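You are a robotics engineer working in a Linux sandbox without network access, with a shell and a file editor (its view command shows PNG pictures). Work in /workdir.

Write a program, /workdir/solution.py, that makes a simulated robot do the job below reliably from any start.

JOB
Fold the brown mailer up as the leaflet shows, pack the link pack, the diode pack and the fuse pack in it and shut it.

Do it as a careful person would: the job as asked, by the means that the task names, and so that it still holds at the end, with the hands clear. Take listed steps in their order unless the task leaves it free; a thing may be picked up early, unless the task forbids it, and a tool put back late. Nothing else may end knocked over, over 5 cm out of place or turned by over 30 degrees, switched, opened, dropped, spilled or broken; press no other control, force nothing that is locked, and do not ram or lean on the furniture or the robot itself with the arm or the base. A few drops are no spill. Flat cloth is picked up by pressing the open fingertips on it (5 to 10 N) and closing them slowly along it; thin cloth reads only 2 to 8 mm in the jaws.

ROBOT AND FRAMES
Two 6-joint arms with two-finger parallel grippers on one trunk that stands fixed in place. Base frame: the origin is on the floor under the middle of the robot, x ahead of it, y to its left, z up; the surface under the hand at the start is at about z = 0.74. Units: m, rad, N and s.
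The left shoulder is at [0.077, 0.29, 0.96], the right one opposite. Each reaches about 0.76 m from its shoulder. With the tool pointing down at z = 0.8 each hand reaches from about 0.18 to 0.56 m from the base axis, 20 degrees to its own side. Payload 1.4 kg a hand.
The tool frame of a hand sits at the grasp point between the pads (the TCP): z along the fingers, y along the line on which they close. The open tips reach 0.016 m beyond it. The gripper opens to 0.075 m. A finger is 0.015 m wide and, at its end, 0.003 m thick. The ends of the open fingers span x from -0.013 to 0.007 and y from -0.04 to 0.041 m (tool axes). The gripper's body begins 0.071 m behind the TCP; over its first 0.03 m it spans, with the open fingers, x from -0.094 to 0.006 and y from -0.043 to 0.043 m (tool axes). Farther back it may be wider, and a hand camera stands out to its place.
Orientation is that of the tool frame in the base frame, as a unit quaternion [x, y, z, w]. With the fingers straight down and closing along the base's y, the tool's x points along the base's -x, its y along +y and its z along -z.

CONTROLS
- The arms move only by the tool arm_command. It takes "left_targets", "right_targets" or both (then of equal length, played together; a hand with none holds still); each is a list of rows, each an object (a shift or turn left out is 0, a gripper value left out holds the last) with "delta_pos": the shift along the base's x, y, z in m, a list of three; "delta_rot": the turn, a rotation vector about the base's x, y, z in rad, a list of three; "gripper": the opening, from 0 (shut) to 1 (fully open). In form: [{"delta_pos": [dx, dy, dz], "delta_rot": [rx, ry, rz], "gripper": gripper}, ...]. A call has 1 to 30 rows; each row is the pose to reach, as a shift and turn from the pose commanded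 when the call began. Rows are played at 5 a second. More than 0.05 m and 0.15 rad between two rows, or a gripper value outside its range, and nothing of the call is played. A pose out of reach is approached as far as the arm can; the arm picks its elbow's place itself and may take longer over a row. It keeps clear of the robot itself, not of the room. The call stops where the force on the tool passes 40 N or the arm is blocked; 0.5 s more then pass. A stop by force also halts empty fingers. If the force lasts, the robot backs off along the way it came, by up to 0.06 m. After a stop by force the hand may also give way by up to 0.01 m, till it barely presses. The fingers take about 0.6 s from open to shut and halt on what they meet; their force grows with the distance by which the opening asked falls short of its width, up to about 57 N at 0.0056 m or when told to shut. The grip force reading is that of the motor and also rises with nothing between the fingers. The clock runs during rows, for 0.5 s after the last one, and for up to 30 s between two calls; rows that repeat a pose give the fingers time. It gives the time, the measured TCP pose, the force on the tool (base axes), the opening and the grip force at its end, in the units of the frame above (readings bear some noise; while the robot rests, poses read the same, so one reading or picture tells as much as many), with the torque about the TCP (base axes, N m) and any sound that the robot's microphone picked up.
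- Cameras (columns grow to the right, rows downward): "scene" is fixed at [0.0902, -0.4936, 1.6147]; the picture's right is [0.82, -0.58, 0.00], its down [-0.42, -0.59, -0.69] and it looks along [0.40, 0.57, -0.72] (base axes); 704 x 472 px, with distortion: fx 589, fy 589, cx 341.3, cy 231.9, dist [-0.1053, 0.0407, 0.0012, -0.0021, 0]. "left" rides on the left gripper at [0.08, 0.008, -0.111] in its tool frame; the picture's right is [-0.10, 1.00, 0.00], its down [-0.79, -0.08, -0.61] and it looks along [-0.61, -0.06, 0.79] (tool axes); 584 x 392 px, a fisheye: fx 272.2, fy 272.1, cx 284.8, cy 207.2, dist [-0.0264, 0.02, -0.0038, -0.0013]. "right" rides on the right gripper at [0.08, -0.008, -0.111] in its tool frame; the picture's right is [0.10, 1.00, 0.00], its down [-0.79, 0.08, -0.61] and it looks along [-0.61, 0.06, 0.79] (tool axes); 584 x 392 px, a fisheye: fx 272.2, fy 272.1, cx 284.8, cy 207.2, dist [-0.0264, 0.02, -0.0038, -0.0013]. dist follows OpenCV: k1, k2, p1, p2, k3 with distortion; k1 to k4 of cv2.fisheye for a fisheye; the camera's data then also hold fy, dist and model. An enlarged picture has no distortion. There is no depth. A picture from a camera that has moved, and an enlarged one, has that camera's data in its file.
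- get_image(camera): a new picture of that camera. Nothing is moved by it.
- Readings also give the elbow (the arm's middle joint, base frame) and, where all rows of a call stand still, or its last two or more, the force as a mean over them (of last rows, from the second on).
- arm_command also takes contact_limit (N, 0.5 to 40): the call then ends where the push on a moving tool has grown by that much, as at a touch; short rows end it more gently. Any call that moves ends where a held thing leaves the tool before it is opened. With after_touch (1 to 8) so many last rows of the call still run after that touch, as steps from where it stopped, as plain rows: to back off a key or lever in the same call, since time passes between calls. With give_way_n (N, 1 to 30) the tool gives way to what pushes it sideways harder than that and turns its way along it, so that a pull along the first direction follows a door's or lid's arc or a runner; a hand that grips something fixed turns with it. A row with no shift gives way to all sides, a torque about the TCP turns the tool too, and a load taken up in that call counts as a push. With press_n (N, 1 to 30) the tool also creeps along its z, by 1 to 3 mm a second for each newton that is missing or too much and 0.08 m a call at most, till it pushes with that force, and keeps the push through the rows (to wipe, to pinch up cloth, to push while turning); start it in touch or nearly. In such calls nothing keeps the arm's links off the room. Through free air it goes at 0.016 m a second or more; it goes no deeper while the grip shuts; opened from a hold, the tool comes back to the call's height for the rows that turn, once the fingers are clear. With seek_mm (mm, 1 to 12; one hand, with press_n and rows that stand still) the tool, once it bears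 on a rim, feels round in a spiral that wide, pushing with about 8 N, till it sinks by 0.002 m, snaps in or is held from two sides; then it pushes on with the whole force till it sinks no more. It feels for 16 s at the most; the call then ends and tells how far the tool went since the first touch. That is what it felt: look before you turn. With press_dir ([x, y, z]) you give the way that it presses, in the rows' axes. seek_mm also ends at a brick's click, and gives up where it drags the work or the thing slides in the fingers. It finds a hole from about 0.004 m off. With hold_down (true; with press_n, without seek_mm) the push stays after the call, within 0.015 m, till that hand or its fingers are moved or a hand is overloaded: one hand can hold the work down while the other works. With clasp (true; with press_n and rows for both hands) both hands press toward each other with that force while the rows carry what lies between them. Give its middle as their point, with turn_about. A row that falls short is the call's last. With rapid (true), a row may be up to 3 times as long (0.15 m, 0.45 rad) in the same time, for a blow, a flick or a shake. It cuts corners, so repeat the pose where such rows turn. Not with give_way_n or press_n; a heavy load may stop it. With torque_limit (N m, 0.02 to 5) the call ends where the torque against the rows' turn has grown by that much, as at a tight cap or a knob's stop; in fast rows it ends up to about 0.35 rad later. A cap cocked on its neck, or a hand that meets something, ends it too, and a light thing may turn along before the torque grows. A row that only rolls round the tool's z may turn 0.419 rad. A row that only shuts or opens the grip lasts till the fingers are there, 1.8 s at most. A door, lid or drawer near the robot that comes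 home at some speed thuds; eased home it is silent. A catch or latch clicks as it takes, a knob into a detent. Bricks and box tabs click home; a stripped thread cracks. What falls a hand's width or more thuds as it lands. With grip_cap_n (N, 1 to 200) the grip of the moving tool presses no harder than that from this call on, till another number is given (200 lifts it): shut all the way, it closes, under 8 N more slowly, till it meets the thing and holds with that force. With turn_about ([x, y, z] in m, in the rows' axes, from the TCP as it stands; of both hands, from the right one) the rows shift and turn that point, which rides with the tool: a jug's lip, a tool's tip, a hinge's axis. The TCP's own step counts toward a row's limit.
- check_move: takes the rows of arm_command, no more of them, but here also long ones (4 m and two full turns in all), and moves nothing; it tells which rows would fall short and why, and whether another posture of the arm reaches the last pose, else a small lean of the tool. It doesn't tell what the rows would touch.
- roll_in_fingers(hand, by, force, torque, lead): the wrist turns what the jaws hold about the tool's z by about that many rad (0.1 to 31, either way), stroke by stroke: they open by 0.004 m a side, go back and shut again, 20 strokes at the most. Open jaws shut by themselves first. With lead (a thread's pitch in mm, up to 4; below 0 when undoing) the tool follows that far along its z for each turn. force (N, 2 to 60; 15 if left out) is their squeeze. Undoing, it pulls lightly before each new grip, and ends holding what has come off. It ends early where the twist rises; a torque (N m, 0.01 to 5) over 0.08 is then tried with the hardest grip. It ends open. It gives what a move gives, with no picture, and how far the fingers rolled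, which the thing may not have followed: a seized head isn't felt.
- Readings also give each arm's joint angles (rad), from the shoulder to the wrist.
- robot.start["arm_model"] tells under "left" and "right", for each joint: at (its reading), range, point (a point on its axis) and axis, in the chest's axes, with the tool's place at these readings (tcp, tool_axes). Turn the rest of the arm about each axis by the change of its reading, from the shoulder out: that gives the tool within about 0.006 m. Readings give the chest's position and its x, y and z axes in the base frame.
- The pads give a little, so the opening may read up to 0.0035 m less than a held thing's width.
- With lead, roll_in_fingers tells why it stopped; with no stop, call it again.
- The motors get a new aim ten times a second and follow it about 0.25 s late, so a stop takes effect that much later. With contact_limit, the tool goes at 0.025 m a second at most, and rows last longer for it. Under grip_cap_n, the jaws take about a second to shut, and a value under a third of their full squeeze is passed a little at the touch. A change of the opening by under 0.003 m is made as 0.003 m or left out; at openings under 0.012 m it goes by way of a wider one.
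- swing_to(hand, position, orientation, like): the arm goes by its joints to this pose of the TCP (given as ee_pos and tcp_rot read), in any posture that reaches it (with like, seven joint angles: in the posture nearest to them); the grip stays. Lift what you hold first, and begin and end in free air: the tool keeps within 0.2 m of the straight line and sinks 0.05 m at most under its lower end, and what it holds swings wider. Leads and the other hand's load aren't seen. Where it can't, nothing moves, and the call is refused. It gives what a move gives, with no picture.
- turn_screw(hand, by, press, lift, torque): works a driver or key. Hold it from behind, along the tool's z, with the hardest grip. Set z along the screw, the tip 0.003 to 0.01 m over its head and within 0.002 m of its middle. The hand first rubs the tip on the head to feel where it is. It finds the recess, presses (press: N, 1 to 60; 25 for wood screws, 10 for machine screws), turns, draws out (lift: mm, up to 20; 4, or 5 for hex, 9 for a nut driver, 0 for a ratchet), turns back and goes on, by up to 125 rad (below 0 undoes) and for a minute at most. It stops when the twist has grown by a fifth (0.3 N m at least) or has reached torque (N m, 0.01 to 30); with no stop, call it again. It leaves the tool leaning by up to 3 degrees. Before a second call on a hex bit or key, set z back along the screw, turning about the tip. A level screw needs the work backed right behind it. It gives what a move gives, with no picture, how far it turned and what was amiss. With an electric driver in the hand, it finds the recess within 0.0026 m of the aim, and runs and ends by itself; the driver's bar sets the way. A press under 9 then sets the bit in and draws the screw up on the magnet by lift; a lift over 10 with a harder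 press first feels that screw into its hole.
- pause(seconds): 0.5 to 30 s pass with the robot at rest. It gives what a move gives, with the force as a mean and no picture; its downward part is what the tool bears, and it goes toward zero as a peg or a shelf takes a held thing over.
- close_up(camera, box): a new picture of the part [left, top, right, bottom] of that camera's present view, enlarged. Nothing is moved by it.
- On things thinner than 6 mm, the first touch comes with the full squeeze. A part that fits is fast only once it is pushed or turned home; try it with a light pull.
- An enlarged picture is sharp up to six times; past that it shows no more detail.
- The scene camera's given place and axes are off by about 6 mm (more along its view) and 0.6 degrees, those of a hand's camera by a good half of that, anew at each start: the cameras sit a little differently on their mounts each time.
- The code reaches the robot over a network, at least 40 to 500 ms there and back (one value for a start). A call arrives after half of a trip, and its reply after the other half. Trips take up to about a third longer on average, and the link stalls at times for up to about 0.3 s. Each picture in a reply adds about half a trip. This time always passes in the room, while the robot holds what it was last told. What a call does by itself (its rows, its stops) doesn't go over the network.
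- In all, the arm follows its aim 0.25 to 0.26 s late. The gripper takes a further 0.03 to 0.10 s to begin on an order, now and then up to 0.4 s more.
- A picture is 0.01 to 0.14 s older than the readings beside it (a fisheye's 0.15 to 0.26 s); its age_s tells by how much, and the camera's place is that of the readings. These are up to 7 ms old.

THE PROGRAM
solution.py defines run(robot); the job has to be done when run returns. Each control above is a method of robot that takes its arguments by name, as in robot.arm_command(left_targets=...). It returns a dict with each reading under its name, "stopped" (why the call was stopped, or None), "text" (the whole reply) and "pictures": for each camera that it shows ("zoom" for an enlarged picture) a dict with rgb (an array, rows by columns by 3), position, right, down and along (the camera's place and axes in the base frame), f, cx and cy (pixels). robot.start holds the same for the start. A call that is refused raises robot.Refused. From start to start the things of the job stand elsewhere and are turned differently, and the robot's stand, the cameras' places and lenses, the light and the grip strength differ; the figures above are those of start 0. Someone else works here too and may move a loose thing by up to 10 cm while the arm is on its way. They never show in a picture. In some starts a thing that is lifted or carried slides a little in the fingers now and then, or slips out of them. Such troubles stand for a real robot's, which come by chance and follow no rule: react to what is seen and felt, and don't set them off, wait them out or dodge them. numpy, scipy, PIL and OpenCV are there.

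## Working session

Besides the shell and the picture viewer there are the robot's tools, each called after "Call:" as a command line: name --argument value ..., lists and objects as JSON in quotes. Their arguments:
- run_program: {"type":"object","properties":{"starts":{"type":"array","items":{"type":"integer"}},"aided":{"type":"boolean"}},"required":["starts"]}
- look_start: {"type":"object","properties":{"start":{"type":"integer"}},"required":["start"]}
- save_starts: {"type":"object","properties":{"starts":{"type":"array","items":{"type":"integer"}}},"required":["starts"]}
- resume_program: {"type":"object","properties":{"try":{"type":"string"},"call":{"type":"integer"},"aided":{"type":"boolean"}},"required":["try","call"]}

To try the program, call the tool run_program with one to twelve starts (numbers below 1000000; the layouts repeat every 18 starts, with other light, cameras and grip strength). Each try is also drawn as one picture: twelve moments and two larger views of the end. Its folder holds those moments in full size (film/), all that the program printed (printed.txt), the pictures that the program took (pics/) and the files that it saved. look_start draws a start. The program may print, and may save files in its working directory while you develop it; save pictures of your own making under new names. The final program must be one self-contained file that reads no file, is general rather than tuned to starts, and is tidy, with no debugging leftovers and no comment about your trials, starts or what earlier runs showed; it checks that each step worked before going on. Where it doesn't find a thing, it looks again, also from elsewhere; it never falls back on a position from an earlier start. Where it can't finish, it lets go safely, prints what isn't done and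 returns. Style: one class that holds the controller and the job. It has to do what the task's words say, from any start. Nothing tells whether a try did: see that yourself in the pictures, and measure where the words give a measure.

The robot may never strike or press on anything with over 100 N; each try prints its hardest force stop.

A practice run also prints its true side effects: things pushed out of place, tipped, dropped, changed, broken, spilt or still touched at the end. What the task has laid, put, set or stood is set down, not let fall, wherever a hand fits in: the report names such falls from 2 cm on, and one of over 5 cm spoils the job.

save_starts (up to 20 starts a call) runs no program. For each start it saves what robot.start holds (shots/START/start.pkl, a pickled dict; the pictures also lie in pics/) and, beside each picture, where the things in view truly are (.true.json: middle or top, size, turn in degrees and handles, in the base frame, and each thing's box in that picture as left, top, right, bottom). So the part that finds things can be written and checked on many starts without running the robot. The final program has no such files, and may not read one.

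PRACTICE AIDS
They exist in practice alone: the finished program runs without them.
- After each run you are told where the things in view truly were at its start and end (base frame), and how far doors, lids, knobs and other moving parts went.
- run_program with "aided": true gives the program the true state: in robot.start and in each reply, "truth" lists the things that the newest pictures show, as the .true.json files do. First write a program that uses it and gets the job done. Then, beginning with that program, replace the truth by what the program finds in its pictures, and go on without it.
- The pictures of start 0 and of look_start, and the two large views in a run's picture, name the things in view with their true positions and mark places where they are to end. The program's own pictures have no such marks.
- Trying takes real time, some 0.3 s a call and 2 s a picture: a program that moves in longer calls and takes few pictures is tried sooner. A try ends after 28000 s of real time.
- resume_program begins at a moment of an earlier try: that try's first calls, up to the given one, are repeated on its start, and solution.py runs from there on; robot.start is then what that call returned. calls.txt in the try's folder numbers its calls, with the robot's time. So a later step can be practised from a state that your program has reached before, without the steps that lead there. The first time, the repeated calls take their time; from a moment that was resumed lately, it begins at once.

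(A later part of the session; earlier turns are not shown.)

```bash
cd /workdir && cat src/c_poses.py
```

```text
# Fingertip place, yaw and leans of the hands for the first pictures, about the work site.
SURVEY = [(-.085, .16, .16, 5, 30, -5), (-.005, .175, .09, 60, 40, 10), (.035, .175, .07, 90, -15, 10),
          (-.035, .075, .1, 20, -25, -30), (.045, .165, .09, -100, -10, -40), (.035, .135, .08, -100, 35, -25),
          (-.045, .15, .13, -20, 15, -10)]
LOOKOUTS = [upright([-.05, .21, .14], -20, 25, -10), upright([-.07, .19, .17], -40, 20, -20),
            upright([-.01, .25, .15], 0, 15, -20)]
OVER_TRAY = upright([-.035, .03, .13], -80, 3, -10)
SEARCH = [upright([0, .24, .15], 10, 5, 0), OVER_TRAY, upright([.13, .22, .13], 0, 30, 0),
          upright([-.08, .2, .13], -30, -15, -10)]
FRONT_HOLD = upright([-.0565, .062, .044], -90, 0, -36)
SLACK = np.zeros(6)
GRIPPED = .0007

# Where the fingers come down to the table: at the side flaps' ends, and to fork up the right wing.
FLAP_ROOM = rectangle(-.04, .04, -.268, .268)
FORK_ROOM = rectangle(.14, .26, -.245, 0)
ELBOW_ROOM = rectangle(-.08, .16, 0, .37)
BEHIND_LID = rectangle(.2, .45, -.17, .17)
TRAY_X = .4
SLOTS = {'link pack': -.051, 'diode pack': .001, 'fuse pack': .054}


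def creeping(T):
    """The last few millimetres down to a pose, in rows short enough for a gentle touch."""
    return [shifted(T, z=z) for z in (.012, .007, .003, 0)]


def front_push(angle, first_lean=20.):
    """Key that pushes the front wall, which stands at this angle: first by its edge, then on its face."""
    F, lean = panel('front', front=angle), np.interp(angle, [17, 50, 65, 110], [first_lean, 20, 20, 0])
    gap = np.interp(angle, [17, 45], [JAWS, .045])
    at, bite = finger_tip(-1, gap), np.interp(angle, [17, 30], [.012, .016])
    if angle < 90 - lean:
        T = backed(upright(apply(F, [-.1215, .062, 0]), -90, lean, -32, at), -bite)
    else:
        T = upright(apply(F, [-.1065, .055, 0]), -90, lean, -32, at)
    return T, gap, F[:3, 2] * (1.4 + .021 * angle) + X * np.interp(angle, [45, 60], [3.5 - .1 * lean, 0])


def front_grip(tilt=0.):
    """Grip on the upright front wall, lifted so that the blank slopes by this angle."""
    return pose([-.0565, 0, .345 * np.sin(tilt * DEG)], turn(Y, .7 * tilt)) @ upright([0, .06, .046], -90, 0, -30)


def wing_grip(back, wing, x, y, heading):
    return face_grip(panel('wing', back=back, wing=wing), x, y, -heading)


def wing_fork():
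    """The open fingers round the edge of a wing that the lifted blank holds off the table."""
    T = face_grip(panel('wing', back=8, lid=-13, wing=32), .178, .112, -80)
    x, y, _ = apply(T, TIP)
    return shifted(T, .176 - x, .114 - y, .006 - apply(T, finger_points(.06))[:, 2].min())


def back_ear_push(angle):
    """Pose that touches the back ear at this angle, and the ear's axes."""
    F = panel('back ear', back=87, back_ear=angle)
    turned = (np.interp(angle, [0, 45, 100, 140], values)
              for values in ((20, 32, 42, 45), (2, 21, 32, 39), (-43, -42, -40, -38)))
    return against(upright(apply(F, [.0705, .138, 0]), *turned), F, 'left back ear'), F[:3, :3]


def front_ear_grip(angle, effort=1.):
    F = panel('front ear', front=86, front_ear=angle)
    return face_grip(F, -.096, .131, 14), 0, effort * F[:3, 2] * (.4 + .007 * angle)


def side_flap(outer, heading):
    """Frame of the inner wall, for the outer wall's angle and the inner wall's own heading; x and lean of the hand."""
    F = panel('inner', outer=outer, top=.2 * (heading - outer - 20), inner=.8 * (heading - outer) + 4)
    return F, np.interp(heading, [30, 150], [.004, .021]), np.interp(heading, [30, 80, 180], [12, 30, 44])


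def flap_edge_push(outer, heading, lean_in, depth):
    F, x, lean = side_flap(outer, heading)
    return astride(apply(F, [x, .2375, 0]), lean, -lean_in, [-.004, -.003 - .154 * depth, .016 - depth])


def flap_face_push(outer, heading, out, lean_in, gap, force):
    F, x, lean = side_flap(outer, heading)
    T = astride(apply(F, [x, .175 + out, 0]), lean, -lean_in, finger_tip(-1, gap))
    return against(T, F, 'left inner', gap, (-1,)), gap, force * F[:3, 2] - .5 * Y


def flap_pinch(heading, out, lean_in):
    """Key with one finger on the upright outer wall and the other on the inner wall, which it rolls in."""
    top = np.interp(heading, [180, 232, 255, 270], [12, 14, 44, 60])
    F = panel('inner', outer=90, top=top, inner=heading - 90 - top)
    point = apply(F, [.021, .175 + out, 0])
    gap = (.1047 - point[1]) / np.cos(lean_in * DEG)
    force = F[:3, 2] * np.clip((heading - 110) / 40, 0, 2.5) - 3.5 * min(1, (heading - 170) / 50) * Y
    return astride(point, 44, -lean_in, finger_tip(-1, gap)), gap, force


def sprung_side(hand):
    """Angles to which a rolled side wall springs back if it has not locked."""
    return {f'{hand} outer': 50, f'{hand} top': 40, f'{hand} inner': 72}


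def after_mishap(goal):
    """The most that a step with this goal, which broke off, can be taken to have done to its creases."""
    for hand in HANDS:
        if f'{hand} top' in goal:
            return sprung_side(hand)
    return {crease: 30 if crease.endswith(('ear', 'wing')) else angle + 15 for crease, angle in goal.items()}


def palm_press(height, gap, force):
    """Key astride the side wall, whose top the gripper's body presses down."""
    T = astride([.021, .1, height], 44, 0)
    return T, gap, np.r_[-force * Z, np.cross(T[:3, :3] @ [.005, 0, -.087], -force * Z)]


def tuck_push(angle):
    F = panel('tuck', back=88, tuck=angle)
    turned = (np.interp(angle, [0, 45, 90, 130], values)
              for values in ((60, 50, 40, 30), (-8, 5, 20, 32), (-52, -45, -35, -28)))
    return against(upright(apply(F, [.2745, .035, 0]), *turned), F, 'tuck'), F[:3, :3]


def wing_push(angle, lid_give):
    give, *turned = (np.interp(angle, [0, 45, 90, 125, 160], values) for values in
                     ((0, 1, .7, 0, 0), (70, 45, 40, 35, 32), (-7, 10, 22, 40, 54), (-38, -48, -50, -48, -46)))
    F = panel('wing', back=88, lid=lid_give * give, wing=angle)
    return against(upright(apply(F, [.174, .136, 0]), *turned), F, 'left wing'), F[:3, :3]


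def tuck_pinch(lid, tuck, out, force, gap=None):
    """Key with the front fingertip on the tuck flap and, unless the gap is given, the back one on the lid."""
    point, F = apply(panel('tuck', back=88, lid=lid, tuck=tuck), [.2305 + out, .02, 0]), panel('lid', back=88, lid=lid)
    lean_x, lean_in = (np.interp(lid, [0, 13, 24, 36, 46, 56, 68], values)
                       for values in ((-5, -5, -3, 5, 15, 24, 32), (40, 36, 30, 24, 20, 18, 18)))
    closing = upright(point, -90, lean_x, -lean_in)[:3, 1]
    side = np.sign(closing[0])
    gap = gap or np.clip((F[:3, 3] - point) @ F[:3, 2] / (side * closing @ F[:3, 2]), .014, JAWS)
    return upright(point, -90, lean_x, -lean_in, finger_tip(-side, gap)), gap, -force * Z


def lid_press(lid, lean_x, force, back, gap):
    """Key with the back fingertip on the lid, this far behind its front edge."""
    point = apply(panel('lid', back=88, lid=lid), [.2305 - back, .02, 0])
    side = np.sign(upright(point, -90, lean_x, -18)[0, 1])
    return upright(point, -90, lean_x, -18, finger_tip(side, gap + CARD)), gap, -force * Z
```

```bash
cd /workdir && cat src/a_geometry.py src/d_control.py src/e_seeing.py
```

```text
"""Folds the brown mailer, packs the link, diode and fuse packs in it and shuts it.

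Lengths are in metres and angles in degrees, joint angles in radians. The mailer's frame lies on the table under the
middle of its floor, with x toward the lid and y to the left. Hand poses in it are written as for the left hand and
are mirrored for the right one, so y always points to the hand's own side.
"""
import re

import cv2
import numpy as np
from scipy.ndimage import map_coordinates
from scipy.spatial.transform import Rotation

DEG = np.pi / 180
X, Y, Z = np.eye(3)
TABLE = 0.74
LEFT, RIGHT = HANDS = ('left', 'right')
SIGN = {LEFT: 1, RIGHT: -1}
OTHER = {LEFT: RIGHT, RIGHT: LEFT}
MIRROR = np.diag([1., -1, 1, 1])
SHOULDER = {hand: np.array([.06, .3 * k, .96]) for hand, k in SIGN.items()}

# The arms: joint ranges, servo stiffness, friction band, backlash and sag under load, from shoulder to wrist.
HOME = np.array([0, 0, np.pi / 2, np.pi / 2, np.pi / 2, 0])
LOWEST = np.array([-2.583, -1.5359, .0349, -1.5359, .0349, -2.0595])
HIGHEST = np.array([3.019, 2.0595, 3.0543, 1.5359, 3.1067, 2.0595])
SERVO = np.array([80., 80, 80, 10, 10, 10])
FRICTION = np.array([.006, .028, .015, .014, .015, .014])
BIAS = np.array([0, .004, .002, .001, 0, 0])
BACKLASH = np.array([.0033, .0012, 0, .002, .0014, .0008])
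SAG = np.array([0, .0009, .001, .008, .005, 0])
DOWN = np.diag([-1., 1, -1])
TIP = np.array([.001, 0, .016])
WRIST = np.array([-.044, 0, -.1663])
CAMERA = np.array([.09, 0, -.12])
JAWS = .075


def turn(axis, degrees):
    """Rotation matrix about a unit axis."""
    cross = np.array([[0, -axis[2], axis[1]], [axis[2], 0, -axis[0]], [-axis[1], axis[0], 0]])
    return np.eye(3) + np.sin(degrees * DEG) * cross + (1 - np.cos(degrees * DEG)) * cross @ cross


def from_vector(vector):
    return Rotation.from_rotvec(vector).as_matrix()


def to_vector(matrix):
    return Rotation.from_matrix(matrix).as_rotvec()


def unit(vectors):
    return vectors / (np.linalg.norm(vectors, axis=-1, keepdims=True) + 1e-12)


def pose(position, rotation=np.eye(3)):
    T = np.eye(4)
    T[:3, :3], T[:3, 3] = rotation, position
    return T


def on_table(x, y, yaw):
    return pose([x, y, TABLE], turn(Z, yaw))


def place_of(T):
    """x, y and yaw of a frame that lies on the table."""
    return np.array([T[0, 3], T[1, 3], np.arctan2(T[1, 0], T[0, 0]) / DEG])


def invert(T):
    return pose(-T[:3, :3].T @ T[:3, 3], T[:3, :3].T)


def apply(T, points):
    return np.asarray(points, float) @ T[:3, :3].T + T[:3, 3]


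def blend(A, B, share):
    rotation = from_vector(share * to_vector(B[:3, :3] @ A[:3, :3].T)) @ A[:3, :3]
    return pose(A[:3, 3] + share * (B[:3, 3] - A[:3, 3]), rotation)


def steps_between(A, B, step, angle):
    """How many steps of the given length and angle (rad) lead from A to B."""
    return max(np.linalg.norm(B[:3, 3] - A[:3, 3]) / step, np.linalg.norm(to_vector(B[:3, :3] @ A[:3, :3].T)) / angle)


def moved_alike(T, A, B):
    """A pose, shifted and turned as much as it takes to get from A to B."""
    return pose(T[:3, 3] + B[:3, 3] - A[:3, 3], B[:3, :3] @ A[:3, :3].T @ T[:3, :3])


def shifted(T, x=0., y=0., z=0.):
    return pose([x, y, z]) @ T


def backed(T, distance):
    return T @ pose([0, 0, -distance])


def sided(hand, T):
    return T if hand == LEFT else MIRROR @ T @ MIRROR


def forward(hand, joints):
    """Tool pose, points on the joints' axes and those axes, in the base frame."""
    k = SIGN[hand]
    points = np.array([[.06, 0, -.0409], [.08, 0, 0], [.08, 0, .264], [.325, 0, .324], [.3645, 0, .25],
                       [.325, 0, .2146], [.281, 0, .0837]]) + SHOULDER[hand] * [0, 1, 1]
    axes = np.array([-k * Z, Y, Y, Y, k * X, k * Z])
    rotation = DOWN
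    for i in range(6):
        R = turn(axes[i], (joints[i] - HOME[i]) / DEG)
        points[i + 1:] = (points[i + 1:] - points[i]) @ R.T + points[i]
        axes[i + 1:] = axes[i + 1:] @ R.T
        rotation = R @ rotation
    return pose(points[6], rotation), points[:6], axes


def inverse(hand, T):
    """Joint angles for a tool pose, and the margin to their limits (below zero: out of reach)."""
    k = SIGN[hand]
    wrist = apply(T, WRIST) - SHOULDER[hand]
    azimuth = np.arctan2(wrist[1], wrist[0])
    R = turn(Z, -azimuth / DEG) @ T[:3, :3] @ DOWN
    pitch = np.arctan2(R[0, 2], R[2, 2])
    out, up = np.hypot(wrist[0], wrist[1]) + .074 * np.sin(pitch) - .02, wrist[2] + .074 * np.cos(pitch)
    upper, lower = .264, np.hypot(.245, .06)
    stretch = (out ** 2 + up ** 2 - upper ** 2 - lower ** 2) / (2 * upper * lower)
    bend = np.arccos(np.clip(stretch, -1, 1))
    shoulder = np.arctan2(out, up) - np.arctan2(lower * np.sin(bend), upper + lower * np.cos(bend))
    elbow = bend + np.arctan2(.06, .245)
    joints = np.array([-k * azimuth, shoulder, elbow, pitch - shoulder - elbow + np.pi,
                       np.pi / 2 - k * np.arcsin(np.clip(R[1, 2], -1, 1)), k * np.arctan2(R[1, 0], R[1, 1])])
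    return np.clip(joints, LOWEST, HIGHEST), min((joints - LOWEST).min(), (HIGHEST - joints).min(), 1 - stretch)


def nearest_joints(hand, T):
    """Joint angles for a tool pose; where the wrist is at a limit, the tool leans and the fingertips keep their place."""
    joints, margin = inverse(hand, T)
    for _ in range(5 if margin < .05 else 0):
        joints = np.clip(joints, LOWEST + .05, HIGHEST - .05)
        near, points, axes = forward(hand, joints)
        levers = np.cross(axes, apply(near, TIP) - points)[:3]
        joints[:3] += np.linalg.solve(levers @ levers.T + 1e-4 * np.eye(3), levers @ (T - near)[:3] @ np.r_[TIP, 1])
    return joints


def sag(T, points, axes):
    """How far the arm's own weight bends each joint."""
    masses = [(1.2, (points[1] + points[2]) / 2, 2), (1., (points[2] + points[3]) / 2, 3), (.4, points[3], 3),
              (.4, points[4], 4), (.35, points[5], 5), (.5, apply(T, [-.044, 0, -.09]), 6)]
    torque = np.zeros(6)
    for mass, centre, carriers in masses:
        torque[:carriers] -= 9.81 * mass * np.cross(axes, centre - points)[:carriers, 2]
    return SAG * torque


def off_deck(T, gap):
    """A pose, moved ahead as far as it takes to keep the fingers' roots off the robot's deck."""
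    roots = apply(T, [[x, side * (gap / 2 + .026), z] for x in (.007, -.094) for side in (1, -1) for z in (-.052, -.066)])
    return shifted(T, max(0, np.minimum(.1665 - roots[:, 0], .9 - roots[:, 2]).max()))


def finger_tip(side, gap):
    """The tip of one finger in the tool frame."""
    return TIP + side * gap / 2 * Y


def upright(point, yaw=0., lean_x=0., lean_y=0., at=TIP):
    """Tool pose with the tool point `at` on `point` and the fingers leaning toward x and y."""
    R = from_vector(np.array([lean_y, -lean_x, 0]) * DEG) @ turn(Z, yaw) @ DOWN
    return pose(point - R @ at, R)


def astride(point, lean_x, lean_y, at=TIP):
    """Like upright, with the jaws closing square to x."""
    R = turn(X, lean_y) @ turn(Y, -lean_x) @ DOWN
    return pose(point - R @ at, R)


def face_grip(frame, x, y, heading):
    """Tool pose that holds a panel by its faces, with the tips at x, y of the flat blank."""
    along = turn(Z, heading) @ X
    R = np.c_[np.cross(-Z, along), -Z, along]
    return frame @ pose([x, y, CARD / 2] - R @ TIP, R)


def finger_points(gap, sides=(1, -1)):
    """Points on the fingers' faces in the tool frame."""
    z = np.linspace(.016, -.052, 35)
    levels = [-.052, -.035, -.01, .016]
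    back, thick = np.interp(z, levels, [-.085, -.05, -.027, -.005]), np.interp(z, levels, [.026, .018, .007, .003])
    return np.vstack([np.c_[.007 + u * (back - .007), side * (gap / 2 + v * thick), z]
                      for side in sides for u in np.linspace(0, 1, 5) for v in (0, 1)])


def build_panels():
    """The blank's panels: parent, a point on the crease, the crease's direction and the outline."""
    def both(half):
        return half + [(x, -y) for x, y in half[::-1]]

    ear = [(59.5, 100), (119, 100), (117.5, 126), (103, 152.5), (64, 152.5), (59.5, 148)]
    wing = [(123, 92), (223, 92), (204, 147), (168, 147), (145, 131), (130, 115), (124, 100)]
    tuck = [(288.5, 67.5), (285.8, 77.5), (278.5, 84.8), (268.5, 87.5), (230.5, 87.5)]
    panels = {'floor': (None, (0, 0), Z, both([(56.5, 103), (-56.5, 103)])),
              'front': ('floor', (-56.5, 0), Y, both([(-56.5, 100), (-121.5, 100)])),
              'back': ('floor', (56.5, 0), -Y, both([(121.8, 100), (56.5, 100)])),
              'lid': ('back', (121.8, 0), -Y, both([(230.5, 92), (121.8, 92)])),
              'tuck': ('lid', (230.5, 0), -Y, both(tuck))}
    for hand, k in SIGN.items():
        for name, parent, crease, outline in (
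                ('front ear', 'front', 100, [(-x, y) for x, y in ear[::-1]]),
                ('back ear', 'back', 100, ear),
                ('outer', 'floor', 103.2, [(-57.5, 103.2), (57.5, 103.2), (57.5, 168.3), (-57.5, 168.3)]),
                ('top', f'{hand} outer', 168.3, [(-54, 168.3), (54, 168.3), (54, 175), (-54, 175)]),
                ('inner', f'{hand} top', 175, [(-54, 175), (54, 175), (51, 237.5), (-51, 237.5)]),
                ('wing', 'lid', 92, wing)):
            panels[f'{hand} {name}'] = (parent, (0, k * crease), k * X, [(x, k * y) for x, y in outline[::k]])
    return {name: (parent, np.r_[np.array(point) / 1000, CARD / 2], axis, np.array(outline) / 1000)
            for name, (parent, point, axis, outline) in panels.items()}


CARD = .003
PANELS = build_panels()
CREASES = list(PANELS)[1:]


def panel_frames(angles):
    """Where each panel is, in the mailer's frame, with its creases bent by these angles."""
    frames = {None: np.eye(4)}
    for name, (parent, point, axis, _) in PANELS.items():
        R = turn(axis, angles.get(name, 0))
        frames[name] = frames[parent] @ pose(point - R @ point, R)
    return frames


def panel(name, **angles):
    """Frame of one panel of the left half; angles name its creases without the side."""
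    def full(short):
        short = short.replace('_', ' ')
        return short if short in PANELS else f'left {short}'

    return panel_frames({full(crease): angle for crease, angle in angles.items()})[full(name)]


def within(outline, points):
    """Which points lie inside a convex, anticlockwise outline."""
    edges = np.roll(outline, -1, 0) - outline
    normals = np.c_[edges[:, 1], -edges[:, 0]]
    return (points[:, :2] @ normals.T <= (outline * normals).sum(1)).all(1)


def against(T, frame, name, gap=0., sides=(1, -1)):
    """Moves a tool pose along a panel's normal until the fingers just touch its outer face."""
    points = apply(invert(frame) @ T, finger_points(gap, sides))
    return pose(-frame[:3, 2] * points[within(PANELS[name][3], points), 2].max()) @ T


class Job:
    """The controller of both arms and the job's steps. A step that fails raises RuntimeError."""

    def __init__(self, robot):
        self.robot, self.reading = robot, robot.start
        self.state = np.zeros(UNKNOWNS)
        self.frame = self.site = on_table(.375, .045, 0)
        self.packs, self.obstacles, self.walls = {}, None, None
        self.holder, self.held, self.hold, self.hold_push, self.hold_lead = None, None, None, None, 0.
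        self.mount = {hand: invert(self.read_pose(hand)) @ read_camera(robot.start['pictures'][hand]) for hand in HANDS}
        self.greys = {hand: [] for hand in HANDS}
        self.carrying, self.attempt = False, 0
        self.heading = {hand: np.zeros(6) for hand in HANDS}
        self.forget_aims()

    # ------------------------------------------------------------------ controller

    def forget_aims(self):
        """Takes the arms to be aimed at where they are, as after a stop."""
        self.command = {hand: self.read_pose(hand) for hand in HANDS}
        self.servo_aim = {hand: self.read_joints(hand) for hand in HANDS}
        self.aim = {hand: self.true_joints(hand) for hand in HANDS}
        self.wrench = {hand: np.zeros(6) for hand in HANDS}

    def read_pose(self, hand):
        return pose(self.reading[f'{hand}_ee_pos'], Rotation.from_quat(self.reading[f'{hand}_tcp_rot']).as_matrix())

    def read_joints(self, hand):
        return np.delete(self.reading[f'{hand}_joint angles'], 2)

    def gap(self, hand):
        return self.reading[f'{hand}_grip_width']

    def offsets(self, hand):
        return self.state[ARM[hand]][:6]

    def true_joints(self, hand, joints=None):
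        """The joint readings, corrected for their offsets, sag and backlash."""
        joints = self.read_joints(hand) if joints is None else joints
        slack = BACKLASH * np.tanh((self.servo_aim[hand] - joints) / .004)
        return joints + self.offsets(hand) + sag(*forward(hand, joints)) - slack

    def for_arm(self, hand, T):
        """A base-frame pose as this arm, which stands a little off, has to be told it."""
        return invert(stand_of(hand, self.state[ARM[hand]])) @ T

    def local(self, hand, joints):
        """The tool pose at these joint angles, in the present frame as that hand sees it."""
        return sided(hand, invert(self.for_arm(hand, self.frame)) @ forward(hand, joints)[0])

    def aimed(self, hand):
        return self.local(hand, self.aim[hand])

    def here(self, hand):
        return self.local(hand, self.true_joints(hand))

    def tip(self, hand, at=TIP):
        return apply(self.here(hand), at)

    def own_axes(self, hand):
        """Turns a vector from the hand's view of the present frame into the base frame."""
        return self.frame[:3, :3] * [1, SIGN[hand], 1]

    def needed_force(self, hand):
        """The push that would bring the fingertips to where they are aimed."""
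        T, points, axes = forward(hand, self.aim[hand])
        levers = np.cross(axes, apply(T, TIP) - points) @ self.own_axes(hand)
        lag = apply(self.aimed(hand), TIP) - self.tip(hand)
        return self.wrench[hand][:3] @ self.own_axes(hand) + np.linalg.solve(levers.T @ (levers / SERVO[:, None]), lag)

    def servo_pose(self, hand, joints, wrench):
        """The pose to command so that the soft arm comes to these joint angles while it pushes with this wrench."""
        T, points, axes = forward(hand, joints)
        self.heading[hand] = np.clip(self.heading[hand] + (joints - self.aim[hand]) / .002, -1, 1)
        torque = np.cross(axes, apply(T, TIP) - points) @ wrench[:3] + axes @ wrench[3:]
        lead = (FRICTION + BACKLASH) * self.heading[hand] - BIAS + torque / SERVO - sag(T, points, axes)
        self.aim[hand], self.wrench[hand] = joints, wrench
        self.servo_aim[hand] = np.clip(joints - self.offsets(hand) + lead, LOWEST + .01, HIGHEST - .01)
        return forward(hand, self.servo_aim[hand])[0]

    def waypoint(self, hand, key):
        """Base-frame pose, joint angles, jaw opening and wrench of a key; see move."""
        T, gap, push = (*key, None, None)[:3] if isinstance(key, tuple) else (key, None, None)
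        wanted = self.for_arm(hand, self.frame @ sided(hand, T))
        joints = nearest_joints(hand, wanted)
        T = forward(hand, joints)[0]
        if steps_between(T, wanted, .006, .25) > 1:
            raise RuntimeError(f'the {hand} hand cannot reach that far')
        if push is None:
            return T, joints, gap, None
        force, torque = np.r_[push, 0, 0, 0][:6].reshape(2, 3) @ self.own_axes(hand).T
        return T, joints, gap, np.r_[force, SIGN[hand] * torque]

    def move(self, keys, step=.012, angle=.08, hold=0, by_joints=False, **options):
        """Moves each hand in `keys` through its list of keys; both lists are played together.

        A key is a pose, or a tuple of pose, jaw opening and push (a force at the tips, perhaps with a torque); what
        is left out stays as it was. step and angle (rad) bound each row, and hold repeats the last row.
        """
        paths = {hand: [self.waypoint(hand, key) for key in (path if isinstance(path, list) else [path])]
                 for hand, path in keys.items()}
        rows, stations = [], list(zip(*paths.values()))
        for index, goals in enumerate(stations, 1):
            legs, count = {}, 1
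            for hand, (T, joints, gap, wrench) in zip(paths, goals):
                here, before = forward(hand, self.aim[hand])[0], self.wrench[hand]
                change = np.zeros(6) if wrench is None else wrench - before
                count = max(count, steps_between(here, T, step, angle), np.linalg.norm(change[:3]) / 4)
                legs[hand] = (here @ pose(TIP), T @ pose(TIP), self.aim[hand], joints, before, change, gap)
            shares = np.linspace(0, 1, int(np.ceil(count - 1e-6)) + 1)[1:]
            if index == len(stations) and step >= .02:
                shares = np.r_[shares[:-1], 1 - .25 * shares[0], 1]
            for share in shares:
                rows.append({})
                for hand, (A, B, first, last, before, change, gap) in legs.items():
                    joints, margin = inverse(hand, blend(A, B, share) @ pose(-TIP))
                    if by_joints or margin < .05:
                        joints = first + share * (last - first)
                    T = self.servo_pose(hand, joints, before + share * change)
                    rows[-1][hand] = (off_deck(T, max(gap or 0, self.gap(hand))), gap)
        self.play(rows + rows[-1:] * hold, options)

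    def reachable(self, hand, T):
        """Whether a base-frame pose is in easy reach, with the wrist clear of walls, cards and the robot's deck."""
        joints, margin = inverse(hand, self.for_arm(hand, T))
        body = np.vstack([apply(T, [CAMERA, [-.06, 0, -.08]]), forward(hand, joints)[1][3:]])
        return (margin > .05 and joints[2] < 2.7 and not on_grid(self.walls, body).any()
                and (np.maximum(body[:, 0] - .2, body[:, 2] - .905) > 0).all())

    def travel(self, keys, **options):
        """A quick move through free air."""
        self.move(keys, step=.04, angle=.13, by_joints=True, **options)

    def play(self, rows, options):
        """Sends rows of commanded poses and jaw openings, in as many calls as they need.

        Card that slides off a fingertip ends the call and slackens both arms. The aims are then taken up again.
        """
        interruptions = 0
        while rows:
            last, sent, done = dict(self.command), [], 0
            while done < len(rows) and len(sent) < 30:
                size = max(steps_between(last[hand], T, .049, .149) for hand, (T, _) in rows[done].items())
                share = 1 / max(1, np.ceil(size))
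                last.update({hand: blend(last[hand], T, share) for hand, (T, _) in rows[done].items()})
                sent.append((done, {hand: self.row(hand, last[hand], gap) for hand, (_, gap) in rows[done].items()}))
                done += int(share == 1)
            targets = {f'{hand}_targets': [row[hand] for _, row in sent] for hand in rows[0]}
            self.reading = self.robot.arm_command(**targets, **options)
            stop = self.reading['stopped']
            if not stop:
                self.command, rows = last, rows[done:]
                continue
            interruptions += 1
            if 'left the tool' not in stop or self.carrying or interruptions > 4:
                self.forget_aims()
                raise RuntimeError(stop)
            self.command = {hand: self.read_pose(hand) for hand in HANDS}
            for hand in set(HANDS) - set(rows[0]):
                self.play([{hand: (last[hand], None)}], {})
            row = re.search(r'row (\d+)', stop)
            rows = rows[sent[min(int(row[1]), len(sent)) - 1 if row else -1][0]:]

    def row(self, hand, T, gap):
        start = self.command[hand]
        row = dict(delta_pos=(T[:3, 3] - start[:3, 3]).tolist(),
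                   delta_rot=to_vector(T[:3, :3] @ start[:3, :3].T).tolist())
        return row if gap is None else dict(row, gripper=min(1., float(gap) / JAWS))

    def wait(self, seconds):
        self.reading = self.robot.pause(seconds=seconds)

    # ------------------------------------------------------------------ seeing

    def view(self, hand):
        """A new picture of a hand's camera, with what is needed to place it."""
        picture = self.robot.get_image(camera=hand)['pictures'][hand]
        joints = inverse(hand, read_camera(picture) @ invert(self.mount[hand]))[0]
        return dict(prepare(picture, self.greys[hand]), hand=hand, mount=self.mount[hand],
                    joints=self.true_joints(hand, joints) - self.offsets(hand))

    def mailer(self):
        return on_table(*self.state[PLACE])

    def bend(self, crease):
        return self.state[BENDS][CREASES.index(crease)]

    def assume(self, angles):
        self.state[BENDS][[CREASES.index(crease) for crease in angles]] = list(angles.values())

    def survey(self):
        """Finds the flat blank, calibrates both arms on it from several sides, and maps the table."""
        spread = np.r_[.03, .03, 6, np.full(len(CREASES), .5), ARM_SPREAD, ARM_SPREAD]
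        for _ in range(3):
            views = []
            for x, y, z, *turned in SURVEY:
                self.travel({hand: (upright([x, y, z], *turned), 0) for hand in HANDS}, hold=2)
                views += [self.view(hand) for hand in HANDS]
            start = np.zeros(UNKNOWNS)
            start[PLACE] = find_blank(views, start)
            state, _, agree, in_sight = fit(views, start, spread, REACHES)
            if (agree.sum(1) >= .6 * in_sight.sum(1)).all():
                break
        else:
            raise RuntimeError('the flat blank was not found')
        self.state, self.frame = state, on_table(*state[PLACE])
        for hand in HANDS:
            self.aim[hand] = self.aim[hand] + self.offsets(hand)
        self.packs = {name: find_pack(views, state, name) for name in PACKS}
        obstacles = find_obstacles(views, state, [pack for pack in self.packs.values() if pack])
        self.obstacles = obstacles.astype(np.float32)
        self.walls = grown(cv2.erode(self.obstacles * (GRID[..., 0] > .25), np.ones((11, 11))), .06)

    def rest(self, *hands, at=LOOKOUTS[0]):
        """Brings hands to where they are out of the way and see the mailer."""
        self.frame = self.site
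        self.travel({hand: (at, 0, SLACK) for hand in hands}, hold=2)
        for hand in hands:
            aimed, here = (forward(hand, joints)[0] for joints in (self.aim[hand], self.true_joints(hand)))
            if steps_between(shifted(aimed, z=.003), here, .007, .08) > 1:
                # In free air, such an error means that an earlier command fell short.
                self.command[hand] = moved_alike(self.command[hand], shifted(aimed, z=.003), here)
                self.travel({hand: at}, hold=2)
        self.frame = self.mailer()

    def look(self, *hands, expected=()):
        """Finds the mailer with these hands' cameras, from one lookout after another."""
        views = []
        for lookout in LOOKOUTS:
            self.rest(*hands, at=lookout)
            views += [self.view(hand) for hand in hands]
            if self.locate(views[-2 * len(hands):], dict(expected)):
                break
        else:
            raise RuntimeError('the mailer was not recognised')
        if self.holder and self.held != 'wing':
            self.straighten()

    def locate(self, views, expected):
        """Finds the mailer and its creases' angles anew, if it can; expected gives those that a step has changed."""
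        state, self.agreement = refit(views, self.state, expected)
        if self.agreement >= .6:
            self.state, self.frame = state, on_table(*state[PLACE])
        return self.agreement >= .6
```

```bash
cd /workdir && cat dev/harness.py dev/mk.py dev/lg.py; ls dev
```

```text
# ======================================================================= development harness
import pickle, time, traceback, sys, base64, zlib
TRUE = {'front wall': 'front', 'back wall': 'back', 'lid': 'lid', 'tuck flap': 'tuck'}
for _h in HANDS:
    TRUE.update({f'{_h} {a}': f'{_h} {b}' for a, b in {'front ear': 'front ear', 'back ear': 'back ear', 'outer wall': 'outer', 'wall top': 'top', 'inner wall': 'inner', 'lid wing': 'wing'}.items()})
ABBR = {c: (''.join(w[0] for w in c.split()) if ' ' in c else c) for c in CREASES}
LOG = open('log.txt', 'a')
def log(*a): print(*a, file=LOG, flush=True)
def mm(v): return '(' + ','.join(f'{1000 * x:.0f}' for x in v) + ')'
class Link:
    def __init__(s, robot):
        s.robot, s.n, s.truth, s.when, s.pic, s.tt, s.t = robot, 0, {}, {}, None, 0, 0; s.note(robot.start); s.start, s.Refused = robot.start, robot.Refused
    def note(s, r):
        s.t = r.get('t', s.t)
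        for t in r.get('truth') or []: n = t['name'].replace('brown mailer ', ''); s.truth[n] = t; s.when[n] = s.n
    def __getattr__(s, k):
        f = getattr(s.robot, k)
        def call(**kw):
            s.n += 1; r = f(**kw); s.note(r)
            if k == 'arm_command':
                odd = [l for l in r['text'].split('\n') if not re.match(r"right joints|left joints|stops so far", l) and not re.match(r'(t|(left|right)_[a-z_ ]+|chest [a-z]+|heard|truth[a-z ]*):', l) and l.strip()]
                if odd or r['stopped']: log('  TEXT', s.n, r['stopped'] and r['stopped'][:90], [l[:200] for l in odd[:3]])
            if k == 'get_image': s.pic = r['pictures'][kw['camera']]
            return r
        return call
class Dbg(Job):
    G = None; nv = 0; step = ''; depth = 0; flags = ()
    def angles(s, age=0): L = s.robot; return {c: L.truth[n]['now'] for n, c in TRUE.items() if n in L.truth and L.when[n] >= L.n - age}
    def raw_true(s): m = s.robot.truth['brown mailer']; return on_table(*m['centre'][:2], m['yaw'] + 90) @ pose([-.0012, 0, 0])
    def true_frame(s): return s.G @ s.raw_true()
    def aided(s): return 'brown mailer' in s.robot.truth and s.G is not None
    def state_text(s):
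        if not s.aided(): return ''
        d = place_of(invert(s.mailer()) @ s.true_frame()); tilt = s.robot.truth['brown mailer'].get('tilt')
        moved = ''; seen = s.__dict__.setdefault('packseen', {})
        for n in PACKS:
            t = s.robot.truth.get(n)
            if t and n in seen and np.linalg.norm(np.subtract(t['centre'], seen[n])) > .003: moved += f" [{n[:4]}{mm(t['centre'])}{t['yaw']:.0f},{t.get('tilt')}]"
            if t and (n not in seen or moved): seen[n] = t['centre']
        return moved + f' box{mm(d[:2])}{d[2]:.0f}' + (f' tilt{tilt}' if tilt else '') + ' ' + ' '.join(f'{ABBR[c]}={a:.0f}' for c, a in s.angles().items() if abs(a) > .5)
    def move(s, keys, *a, **k):
        f = sys._getframe(1)
        while f.f_code.co_name in ('travel', 'move'): f = f.f_back
        try: Job.move(s, keys, *a, **k); stop = ''
        except RuntimeError as e: stop = ' STOP ' + str(e)[:160]; raise
        finally:
            txt = ' '.join(f"{h[0].upper()}{mm(s.tip(h))}e{mm(s.tip(h) - apply(s.aimed(h), TIP))}g{1000 * s.gap(h):.1f}f{np.round(np.array(s.reading[h + '_contact_force']) @ s.own_axes(h)).astype(int).tolist()}".replace(' ', '') for h in keys)
            heard = re.search(r'heard: [^\n]*', s.reading['text'])
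            log(f"  {s.robot.n} t{s.robot.t:.0f} {f.f_code.co_name} {txt}{s.state_text()}{' ' + heard[0] if heard else ''}{locals().get('stop', ' CRASH')}")
    def view(s, h):
        v = Job.view(s, h); s.nv += 1; v['n'] = s.nv; L = s.robot
        pickle.dump(dict({k: v[k] for k in ('hand', 'mount', 'joints', 'n')}, picture=L.pic, truth=dict(L.truth), angles=s.angles(10 ** 6), fresh=s.angles(), state=s.state.copy(), G=s.G, step=s.step, call=L.n,
                         arms={h: s.true_joints(h) for h in HANDS}, gaps={h: s.gap(h) for h in HANDS}), open(f'v{s.nv:03d}.pkl', 'wb'))
        return v
    def survey(s):
        Job.survey(s)
        if 'brown mailer' in s.robot.truth: s.G = s.mailer() @ invert(s.raw_true())
        log('  survey', np.round(s.state[PLACE], 3), {n: p and np.round(p[:3], 3).tolist() for n, p in s.packs.items()})
        pickle.dump(dict(state=s.state, obstacles=s.obstacles, walls=s.walls, packs=s.packs, G=s.G), open('survey.pkl', 'wb'))
    def choose_site(s): Job.choose_site(s); log('  site', np.round(place_of(s.site), 3))
    def slide(s, name, *a):
        log('  slide', name, np.round(s.packs[name][:3], 3), a[0], np.round(a[2], 3)); Job.slide(s, name, *a); s.pack_text(name)
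    def pack_text(s, name):
        t = s.robot.truth.get(name); p = s.packs[name]
        log('  pack', name, p and np.round(p[:3], 3), 'true', t and s.aided() and (np.round(apply(s.G, t['centre']), 3), t['yaw'], t.get('tilt'), mm(apply(invert(s.raw_true()), t['centre']))))
    def hover(s, hand, name, *a): T = Job.hover(s, hand, name, *a); s.pack_text(name); return T
    def carry(s, hand, name, *a): Job.carry(s, hand, name, *a); s.pack_text(name)
    def locate(s, views, expected, *a, **k):
        before = s.state.copy(); t0 = time.process_time(); err = None
        err = not Job.locate(s, views, expected, *a, **k)
        pickle.dump(dict(views=[v['n'] for v in views], expected=expected, before=before, after=s.state.copy(), step=s.step), open(f'loc{views[0]["n"]:03d}.pkl', 'wb'))
        txt = f'  LOC v{views[0]["n"]} {np.round(s.state[PLACE], 3)} {time.process_time() - t0:.1f}s {s.agreement:.2f}' + (f' ERR {err}' if err else '')
        if s.aided():
            d = place_of(invert(s.mailer()) @ s.true_frame()); A = s.angles(len(views)); bad = np.hypot(*d[:2]) > .004 or abs(d[2]) > 1.6
            txt += f' off{mm(d[:2])}{d[2]:.1f}' + (' BAD' if bad else '') + ' ' + ' '.join(f'{ABBR[c]}={a:.0f}/{s.bend(c):.0f}' + '!' * int(abs(a - s.bend(c)) > 6) for c, a in A.items() if abs(a - s.bend(c)) > 3 or c in expected)
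            if HELP:
                err = None
                if bad: s.state[PLACE] = place_of(s.true_frame())
                for c, a in A.items():
                    if abs(a - s.bend(c)) > 6: s.state[BENDS][CREASES.index(c)] = a
                s.frame = s.mailer()
        else: txt += ' ' + ' '.join(f'{ABBR[c]}={s.bend(c):.0f}' for c in CREASES if abs(s.bend(c)) > 3)
        log(txt)
        return not err
    def look(s, *hands, **k):
        Job.look(s, *hands, **k)
        if EXTRA:
            for h in hands: EXTRA(s, h)
    def steps(s):
        return [(name, (i, name), *call) for i, (name, *call) in enumerate(Job.steps(s)) if FIRST <= i <= LAST]
    def persist(s, tag, *a):
        i, name = tag; s.step = name; L = s.robot; log(f'== {i} {name} call {L.n} t {L.t:.0f}')
        pickle.dump(dict(job={k: v for k, v in s.__dict__.items() if k != 'robot'} | {'reading': {k: v for k, v in s.reading.items() if k not in ('pictures', 'truth', 'arm_model')}}, link=(L.n, L.truth, L.when), i=i), open(f'state{i:02d}.pkl', 'wb'))
        Job.persist(s, *a)
    def recover(s, e): log('  RECOVER', sys.exc_info()[1]); Job.recover(s, e)
def run(robot):
    link = Link(robot)
    if STATE:
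        j = Dbg.__new__(Dbg); j.__dict__.update(STATE['job']); j.robot = link; link.n, link.truth, link.when = STATE['link']
    else: j = Dbg(link)
    try: MAIN(j)
    except Exception: log(traceback.format_exc()); print(traceback.format_exc()[-600:])
    log('END', j.step, link.n, link.t, j.state_text()); print('END', j.step, link.n, round(link.t), j.state_text())
STATE, FIRST, LAST, HELP, EXTRA, MAIN = None, 0, 99, False, None, lambda j: j.run()
#!/usr/bin/env python3
"""mk.py [RUN STEP] [NAME=value ...] [extra.py] : solution.py = src + harness"""
import sys,glob,pickle,base64,zlib
src=''.join(open(f).read() for f in sorted(glob.glob('/workdir/src/*.py')))+open('/workdir/dev/harness.py').read()
pos=[a for a in sys.argv[1:] if '=' not in a and not a.endswith('.py')]
if pos:
    f=glob.glob(f'/workdir/runs/{pos[0]}*/state{int(pos[1]):02d}.pkl')[0]; raw=open(f,'rb').read(); st=pickle.loads(raw)
    src+=f"STATE=pickle.loads(zlib.decompress(base64.b64decode({base64.b64encode(zlib.compress(raw))!r}))); FIRST={st['i']}\n"; print('try',f.split('/')[-2],'call',st['link'][0])
for a in sys.argv[1:]:
    if a.endswith('.py'): src+=open(a).read()
    elif '=' in a: src+=a+'\n'
open('/workdir/solution.py','w').write(src); compile(src,'solution.py','exec')
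"""lg.py RUN from to [first_line last_line] [all]: compact log; angles only when changed"""
import sys,re,glob
run,a,b=sys.argv[1],int(sys.argv[2]),int(sys.argv[3]); rest=[x for x in sys.argv[4:] if x!='all']; every='all' in sys.argv
on=False; seen={}; box=None; out=[]
for l in open((glob.glob(f'/workdir/runs/{run}/log.txt') or glob.glob(f'/workdir/runs/{run}*/log.txt'))[0]):
    l=l.rstrip()
    if l.startswith('== '): on=a<=int(l.split()[1])<=b
    if 'MISFIT' in l and not every or re.search(r"TEXT \d+ None \['stops so far",l): continue
    m=re.match(r'\s+(\d+) t\d+ (\w+) (.*?)( box\(\S+)( tilt\d+)?(.*)',l)
    if m:
        if m[2] in('rest','survey') and not every: continue
        tail=re.sub(r' \w+=-?\d+','',m[6]); A={k:int(v) for k,v in re.findall(r' (\w+)=(-?\d+)',m[6])}
        ch=''.join(f' {k}={v}' for k,v in A.items() if abs(v-seen.get(k,0))>=2); seen.update({k:v for k,v in A.items() if abs(v-seen.get(k,0))>=2})
        bx=m[4]+(m[5] or ''); l=f"{m[1]} {m[2]} {re.sub(r'g([0-9]{2})[.][0-9]',lambda x:'g'+x[1],m[3])}{bx if bx!=box else ''}{ch}{tail[:70]}"; box=bx
    elif 'TEXT' in l: l=re.sub(r'stopped in |the force on the tool passed its limit|; the commanded pose.*','',l.split('[')[0] if 'None' not in l else l)[:130]
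    if on: out.append(l.strip()[:210])
print('\n'.join(out[int(rest[0]):int(rest[1])] if rest else out))
an1.py
an2.py
b.sh
cal0.py
cal_0.py
cal_4.py
chain.py
chain_ok.py
core.py
design.py
dry.py
dry2.py
dry3.py
dryp.py
e1.py
e10.py
e11.py
e12.py
e13.py
e14.py
e15.py
e16.py
e17.py
e18.py
e19.py
e2.py
e20.py
e21.py
e22.py
e23.py
e24.py
e25.py
e26.py
e27.py
e28.py
e29.py
e3.py
e30.py
e31.py
e32.py
e4.py
e5.py
e6.py
e7.py
e8.py
e9.py
ed.py
flat.py
harness.py
lay.py
lg.py
lg.sh
lib.py
misfit_old.txt
mk.py
mont.py
p.sh
pk.py
pk2.py
plan.py
r.py
rect.py
shape.py
side.py
st.py
steps.py
top.py
vis.py
vt.py
```

```bash
cd /workdir && for s in 41 53; do echo "### $s"; python3 dev/lg.py 077_start$s 17 17 0 24; done; for s in 36 46; do echo "### $s"; python3 dev/lg.py 077_start$s 17 17 | grep -A8 fold_tuck | head -11; done
```

```text
### 41
== 17 fold the tuck flap call 349 t 676
350 hold_lid_high L(60,168,170)e(1,2,-3)g45f[-6,-1,-2] box(1,-3)-0
351 hold_lid_high L(58,72,133)e(-1,0,0)g45f[6,2,-1]
352 grip L(59,71,134)e(0,-1,1)g2.2f[6,4,0] [link(401,40,751)5,0] [diod(403,94,751)1,0] [fuse(394,148,751)0,0] box(6,-2)-1 lid=2
353 take_hold L(63,72,131)e(2,0,-2)g2.2f[-5,0,13] box(6,-3)-0 lid=-1
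354 fold_tuck R(93,126,224)e(-0,1,-5)g0.0f[-11,0,-2]
355 fold_tuck R(92,36,220)e(-2,1,1)g0.0f[-11,3,-1]
356 sweep R(56,38,217)e(16,3,3)g0.0f[13,-3,1] L(63,73,131)e(1,1,-2)g2.2f[-5,1,13] box(4,-2)-2 tuck=16
357 sweep R(49,40,215)e(36,7,33)g0.0f[9,1,8] L(62,71,131)e(1,-1,-2)g2.4f[-5,3,12] [link(396,41,751)3,0] [diod(400,94,751)-1,0] box(3,-1)-3 tuck=25
358 sweep R(58,27,212)e(50,-1,61)g0.0f[2,6,15] L(62,70,130)e(1,-2,-2)g2.5f[-6,0,14]
TEXT 359 row 28 (right hand): the arm was blocked
359 sweep R(78,20,220)e(0,0,0)g0.0f[1,2,2] L(65,70,133)e(0,0,0)g2.3f[-1,2,4] [link(399,41,754)4,3] [diod(402,94,754)0,3] [fuse(394,149,754)-2,3] box(4,-1)-2 tilt3 lid=3 tuck=20 STOP stopped in row 28 (right han
RECOVER stopped in row 28 (right hand): the arm was blocked; the commanded pose is now the measured one
360 steady L(62,72,131)e(1,0,-2)g2.2f[4,2,9] [link(398,40,751)4,0] [diod(401,94,751)0,0] [fuse(393,149,751)-2,0] box(4,-1)-2 tuck=16
361 withdraw R(46,43,296)e(-6,2,-8)g25f[-1,1,-4] box(4,-2)-2 tuck=12
LOC v68 [ 0.397  0.087 -1.234] 0.3s 0.99 off(2,1)-0.6 back=90/86 lid=0/4 tuck=12/21! lfe=90/82! lo=90/94 lw=0/6 rt=84/90! rw=2/6
365 steady L(62,76,131)e(1,4,-2)g2.2f[-4,2,14] [link(400,40,754)4,3] [diod(403,94,754)0,3] [fuse(394,149,754)-1,3] box(2,1)-1 tilt3 lid=1
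366 fold_tuck R(93,128,223)e(-1,3,-6)g0.0f[-11,1,-1] box(2,1)-1 tilt2
367 fold_tuck R(90,36,218)e(-4,1,-1)g0.0f[-11,4,-2] box(2,1)0 tilt2
368 sweep R(53,38,217)e(13,3,4)g0.0f[12,-3,1] L(62,76,131)e(1,4,-2)g2.2f[-6,1,13] box(1,1)-1 tilt2 tuck=21
369 sweep R(44,39,216)e(29,6,32)g0.0f[9,2,8] L(63,75,131)e(2,3,-2)g2.4f[-6,2,12] [fuse(397,149,752)-4,0] box(3,2)-3 tuck=28 lw=1
370 sweep R(51,28,205)e(44,-2,53)g0.0f[3,6,14] L(67,75,130)e(6,3,-3)g2.8f[-4,3,13] [fuse(398,149,756)-4,5] box(3,3)-3 tilt5 lid=5 tuck=38
TEXT 371 row 28 (right hand): the arm was blocked
371 sweep R(74,26,194)e(0,0,0)g0.0f[1,1,0] L(87,73,120)e(0,0,0)g2.5f[0,1,2] [link(416,40,775)3,34] [diod(418,93,774)-2,34] [fuse(421,147,773)-2,34] box(9,1)-2 tilt34 lid=40 rw=-2 STOP stopped in row 28 (right h
### 53
== 17 fold the tuck flap call 396 t 819
397 hold_lid_high L(55,172,167)e(-1,6,-6)g45f[-7,0,-2] box(1,-4)0
398 hold_lid_high L(52,77,124)e(-4,5,-8)g45f[1,1,2]
399 grip L(54,77,124)e(-2,5,-9)g2.2f[-1,3,4] box(-1,-5)0 lid=2
400 take_hold L(61,77,122)e(-0,5,-10)g2.2f[-3,-2,11] box(-1,-5)0 tilt1 lid=-2
401 fold_tuck R(97,127,230)e(3,2,1)g0.0f[-11,1,-1] box(0,-5)1
402 fold_tuck R(93,36,218)e(-1,1,-1)g0.0f[-8,2,-1]
403 sweep R(47,40,217)e(7,5,4)g0.0f[12,1,2] L(59,78,122)e(-2,6,-11)g2.4f[-6,-1,12] [link(377,3,752)2,0] [diod(383,58,752)1,0] [fuse(379,109,752)0,0] box(-5,-2)-2 tuck=16 lw=3
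404 sweep R(37,36,206)e(18,4,20)g0.0f[8,1,6] L(59,78,122)e(-2,6,-11)g2.4f[-3,1,12] box(-5,-2)-3 tuck=36
405 sweep R(42,30,191)e(29,-1,38)g0.0f[4,1,8] L(59,77,122)e(-2,5,-11)g2.4f[-5,-1,12] box(-5,-2)-3 tilt1 tuck=52
406 sweep R(63,29,177)e(43,-6,43)g0.0f[1,2,10] L(63,77,122)e(2,5,-11)g2.3f[-3,1,13] [link(380,3,755)2,3] box(-3,-3)-2 tilt3 lid=2 tuck=64
407 sweep R(59,32,177)e(41,-8,41)g0.0f[9,-6,4] L(59,77,122)e(-2,5,-11)g2.3f[-4,1,13] [link(379,3,751)2,0] [diod(384,58,751)2,0] [fuse(380,108,751)1,0] box(-4,-3)-2 lid=-1
408 ease_off R(22,151,205)e(2,1,-0)g0.0f[6,0,0] tuck=36
LOC v77 [0.389 0.05  1.836] 0.2s 0.99 off(-1,0)0.6 back=90/85 lid=-2/8! tuck=36/30! lfe=90/80! lbe=90/86 lw=3/6 rw=6/10
411 steady L(62,82,122)e(1,10,-11)g2.2f[-4,4,12] box(-1,0)1
412 fold_tuck R(94,127,224)e(0,2,-5)g0.0f[-12,0,-2] box(-1,-1)1
413 fold_tuck R(94,35,222)e(0,-0,2)g0.0f[-8,1,0]
414 sweep R(34,37,209)e(-5,2,-4)g0.0f[9,-1,1] L(62,82,122)e(1,10,-11)g2.2f[-6,3,11] box(-1,-1)1 tilt1 tuck=46
415 sweep R(23,37,200)e(0,4,3)g0.0f[6,-1,5] L(62,82,122)e(1,10,-11)g2.3f[-4,3,12] tuck=64
416 sweep R(20,37,172)e(0,5,4)g0.0f[3,-1,4] L(63,81,122)e(2,9,-11)g2.3f[-2,2,12] [link(381,1,753)3,1] [diod(385,56,753)2,1] tuck=102
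417 sweep R(31,37,150)e(6,7,-1)g0.0f[-2,0,5] L(64,81,122)e(2,9,-11)g2.2f[1,3,12] box(0,-1)1 tilt2 tuck=137 lw=1
418 sweep R(27,37,153)e(8,9,-2)g0.0f[4,-1,2] L(64,81,122)e(2,9,-11)g2.2f[0,4,11] box(0,-2)1 tilt2 tuck=130
419 ease_off R(21,151,205)e(0,1,-1)g0.0f[7,-1,0] tuck=80
LOC v78 [0.39  0.049 2.169] 0.2s 0.92 off(-1,-0)0.2 back=90/83! lid=-0/8! tuck=80/63! lfe=90/80! lbe=90/86 lw=1/7! rw=6/11
### 36
340 fold_tuck R(94,125,226)e(-0,-0,-3)g0.0f[-11,0,-2]
341 fold_tuck R(91,35,219)e(-3,0,-0)g0.0f[-9,2,-1] box(2,-5)0 tilt1
342 sweep R(49,37,217)e(9,2,4)g0.0f[11,-2,2] L(59,77,124)e(-2,5,-9)g2.4f[-6,2,14] [link(395,21,752)1,0] [diod(395,71,752)0,0] box(-2,-3)-2 tuck=19 lw=2
343 sweep R(20,36,195)e(3,3,9)g0.0f[6,1,4] L(60,77,124)e(-1,5,-9)g2.4f[-6,0,14] tuck=67
344 sweep R(20,37,166)e(-0,5,5)g0.0f[4,-1,5] L(60,75,124)e(-1,3,-9)g2.4f[-1,0,13] box(-2,-3)-2 tilt2 lid=1 tuck=110
345 sweep R(35,37,148)e(9,7,-0)g0.0f[-2,2,7] L(65,77,125)e(4,5,-8)g2.2f[-1,0,12] [link(400,20,756)2,5] [diod(399,70,756)1,5] [fuse(398,121,756)-179,5] box(1,-4)0 tilt5 lid=5 tuck=138
346 sweep R(26,37,152)e(9,8,-2)g0.0f[3,-3,2] L(65,77,125)e(3,5,-8)g2.2f[-2,0,14] box(1,-4)-1 tilt5 tuck=128
347 ease_off R(22,150,207)e(2,0,1)g0.0f[6,-2,0] [link(400,20,753)3,2] [diod(399,70,753)2,2] [fuse(398,121,753)-179,2] box(1,-4)0 tilt2 tuck=81
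LOC v61 [0.394 0.065 0.682] 0.3s 0.98 off(-0,2)0.2 back=90/84 lid=0/6 tuck=81/78 lfe=90/81! lbe=90/80! lw=1/7 rw=5/9
350 steady L(62,82,125)e(1,10,-8)g2.4f[3,6,14] box(1,2)0 tilt1 lid=-1
### 46
338 fold_tuck R(93,126,227)e(-0,1,-2)g0.0f[-10,0,-2] box(1,-4)1 tilt1
339 fold_tuck R(93,35,220)e(-1,-0,0)g0.0f[-9,2,-1] [link(401,4,752)-177,1]
340 sweep R(49,37,217)e(10,2,3)g0.0f[12,-2,2] L(58,78,122)e(-3,6,-11)g2.3f[-5,2,13] [link(394,7,752)-180,0] [diod(392,60,752)178,0] box(-4,-1)-2 tuck=18 lw=3
341 sweep R(20,36,191)e(3,3,6)g0.0f[6,0,5] L(59,78,122)e(-2,6,-11)g2.3f[-1,2,12] box(-4,-1)-2 tilt1 tuck=72
342 sweep R(21,37,169)e(2,5,6)g0.0f[4,-1,5] L(61,76,121)e(0,4,-12)g2.3f[2,1,12] [link(395,6,755)-180,3] [diod(393,60,755)178,3] [fuse(396,113,755)179,3] box(-3,-1)-2 tilt3 lid=2 tuck=106
343 sweep R(36,38,147)e(11,7,-1)g0.0f[-1,1,6] L(62,77,121)e(1,5,-12)g2.3f[-2,0,12] [link(398,5,755)-178,4] box(-1,-3)-0 tilt4 tuck=143
344 sweep R(26,38,153)e(11,9,-1)g0.0f[5,-2,2] L(63,77,121)e(2,5,-12)g2.3f[-2,0,12] tuck=126
345 ease_off R(21,151,206)e(1,1,1)g0.0f[5,-2,-1] box(0,-4)-0 tilt2 tuck=83 lw=1
LOC v64 [0.395 0.054 0.219] 0.3s 1.00 off(-1,1)-0.1 back=90/84 lid=-0/5 tuck=83/78 lfe=90/80! lw=1/7 rw=4/7
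348 steady L(61,82,121)e(-0,10,-12)g2.3f[-2,3,12] box(-1,1)-0 tilt2 lid=-1
```

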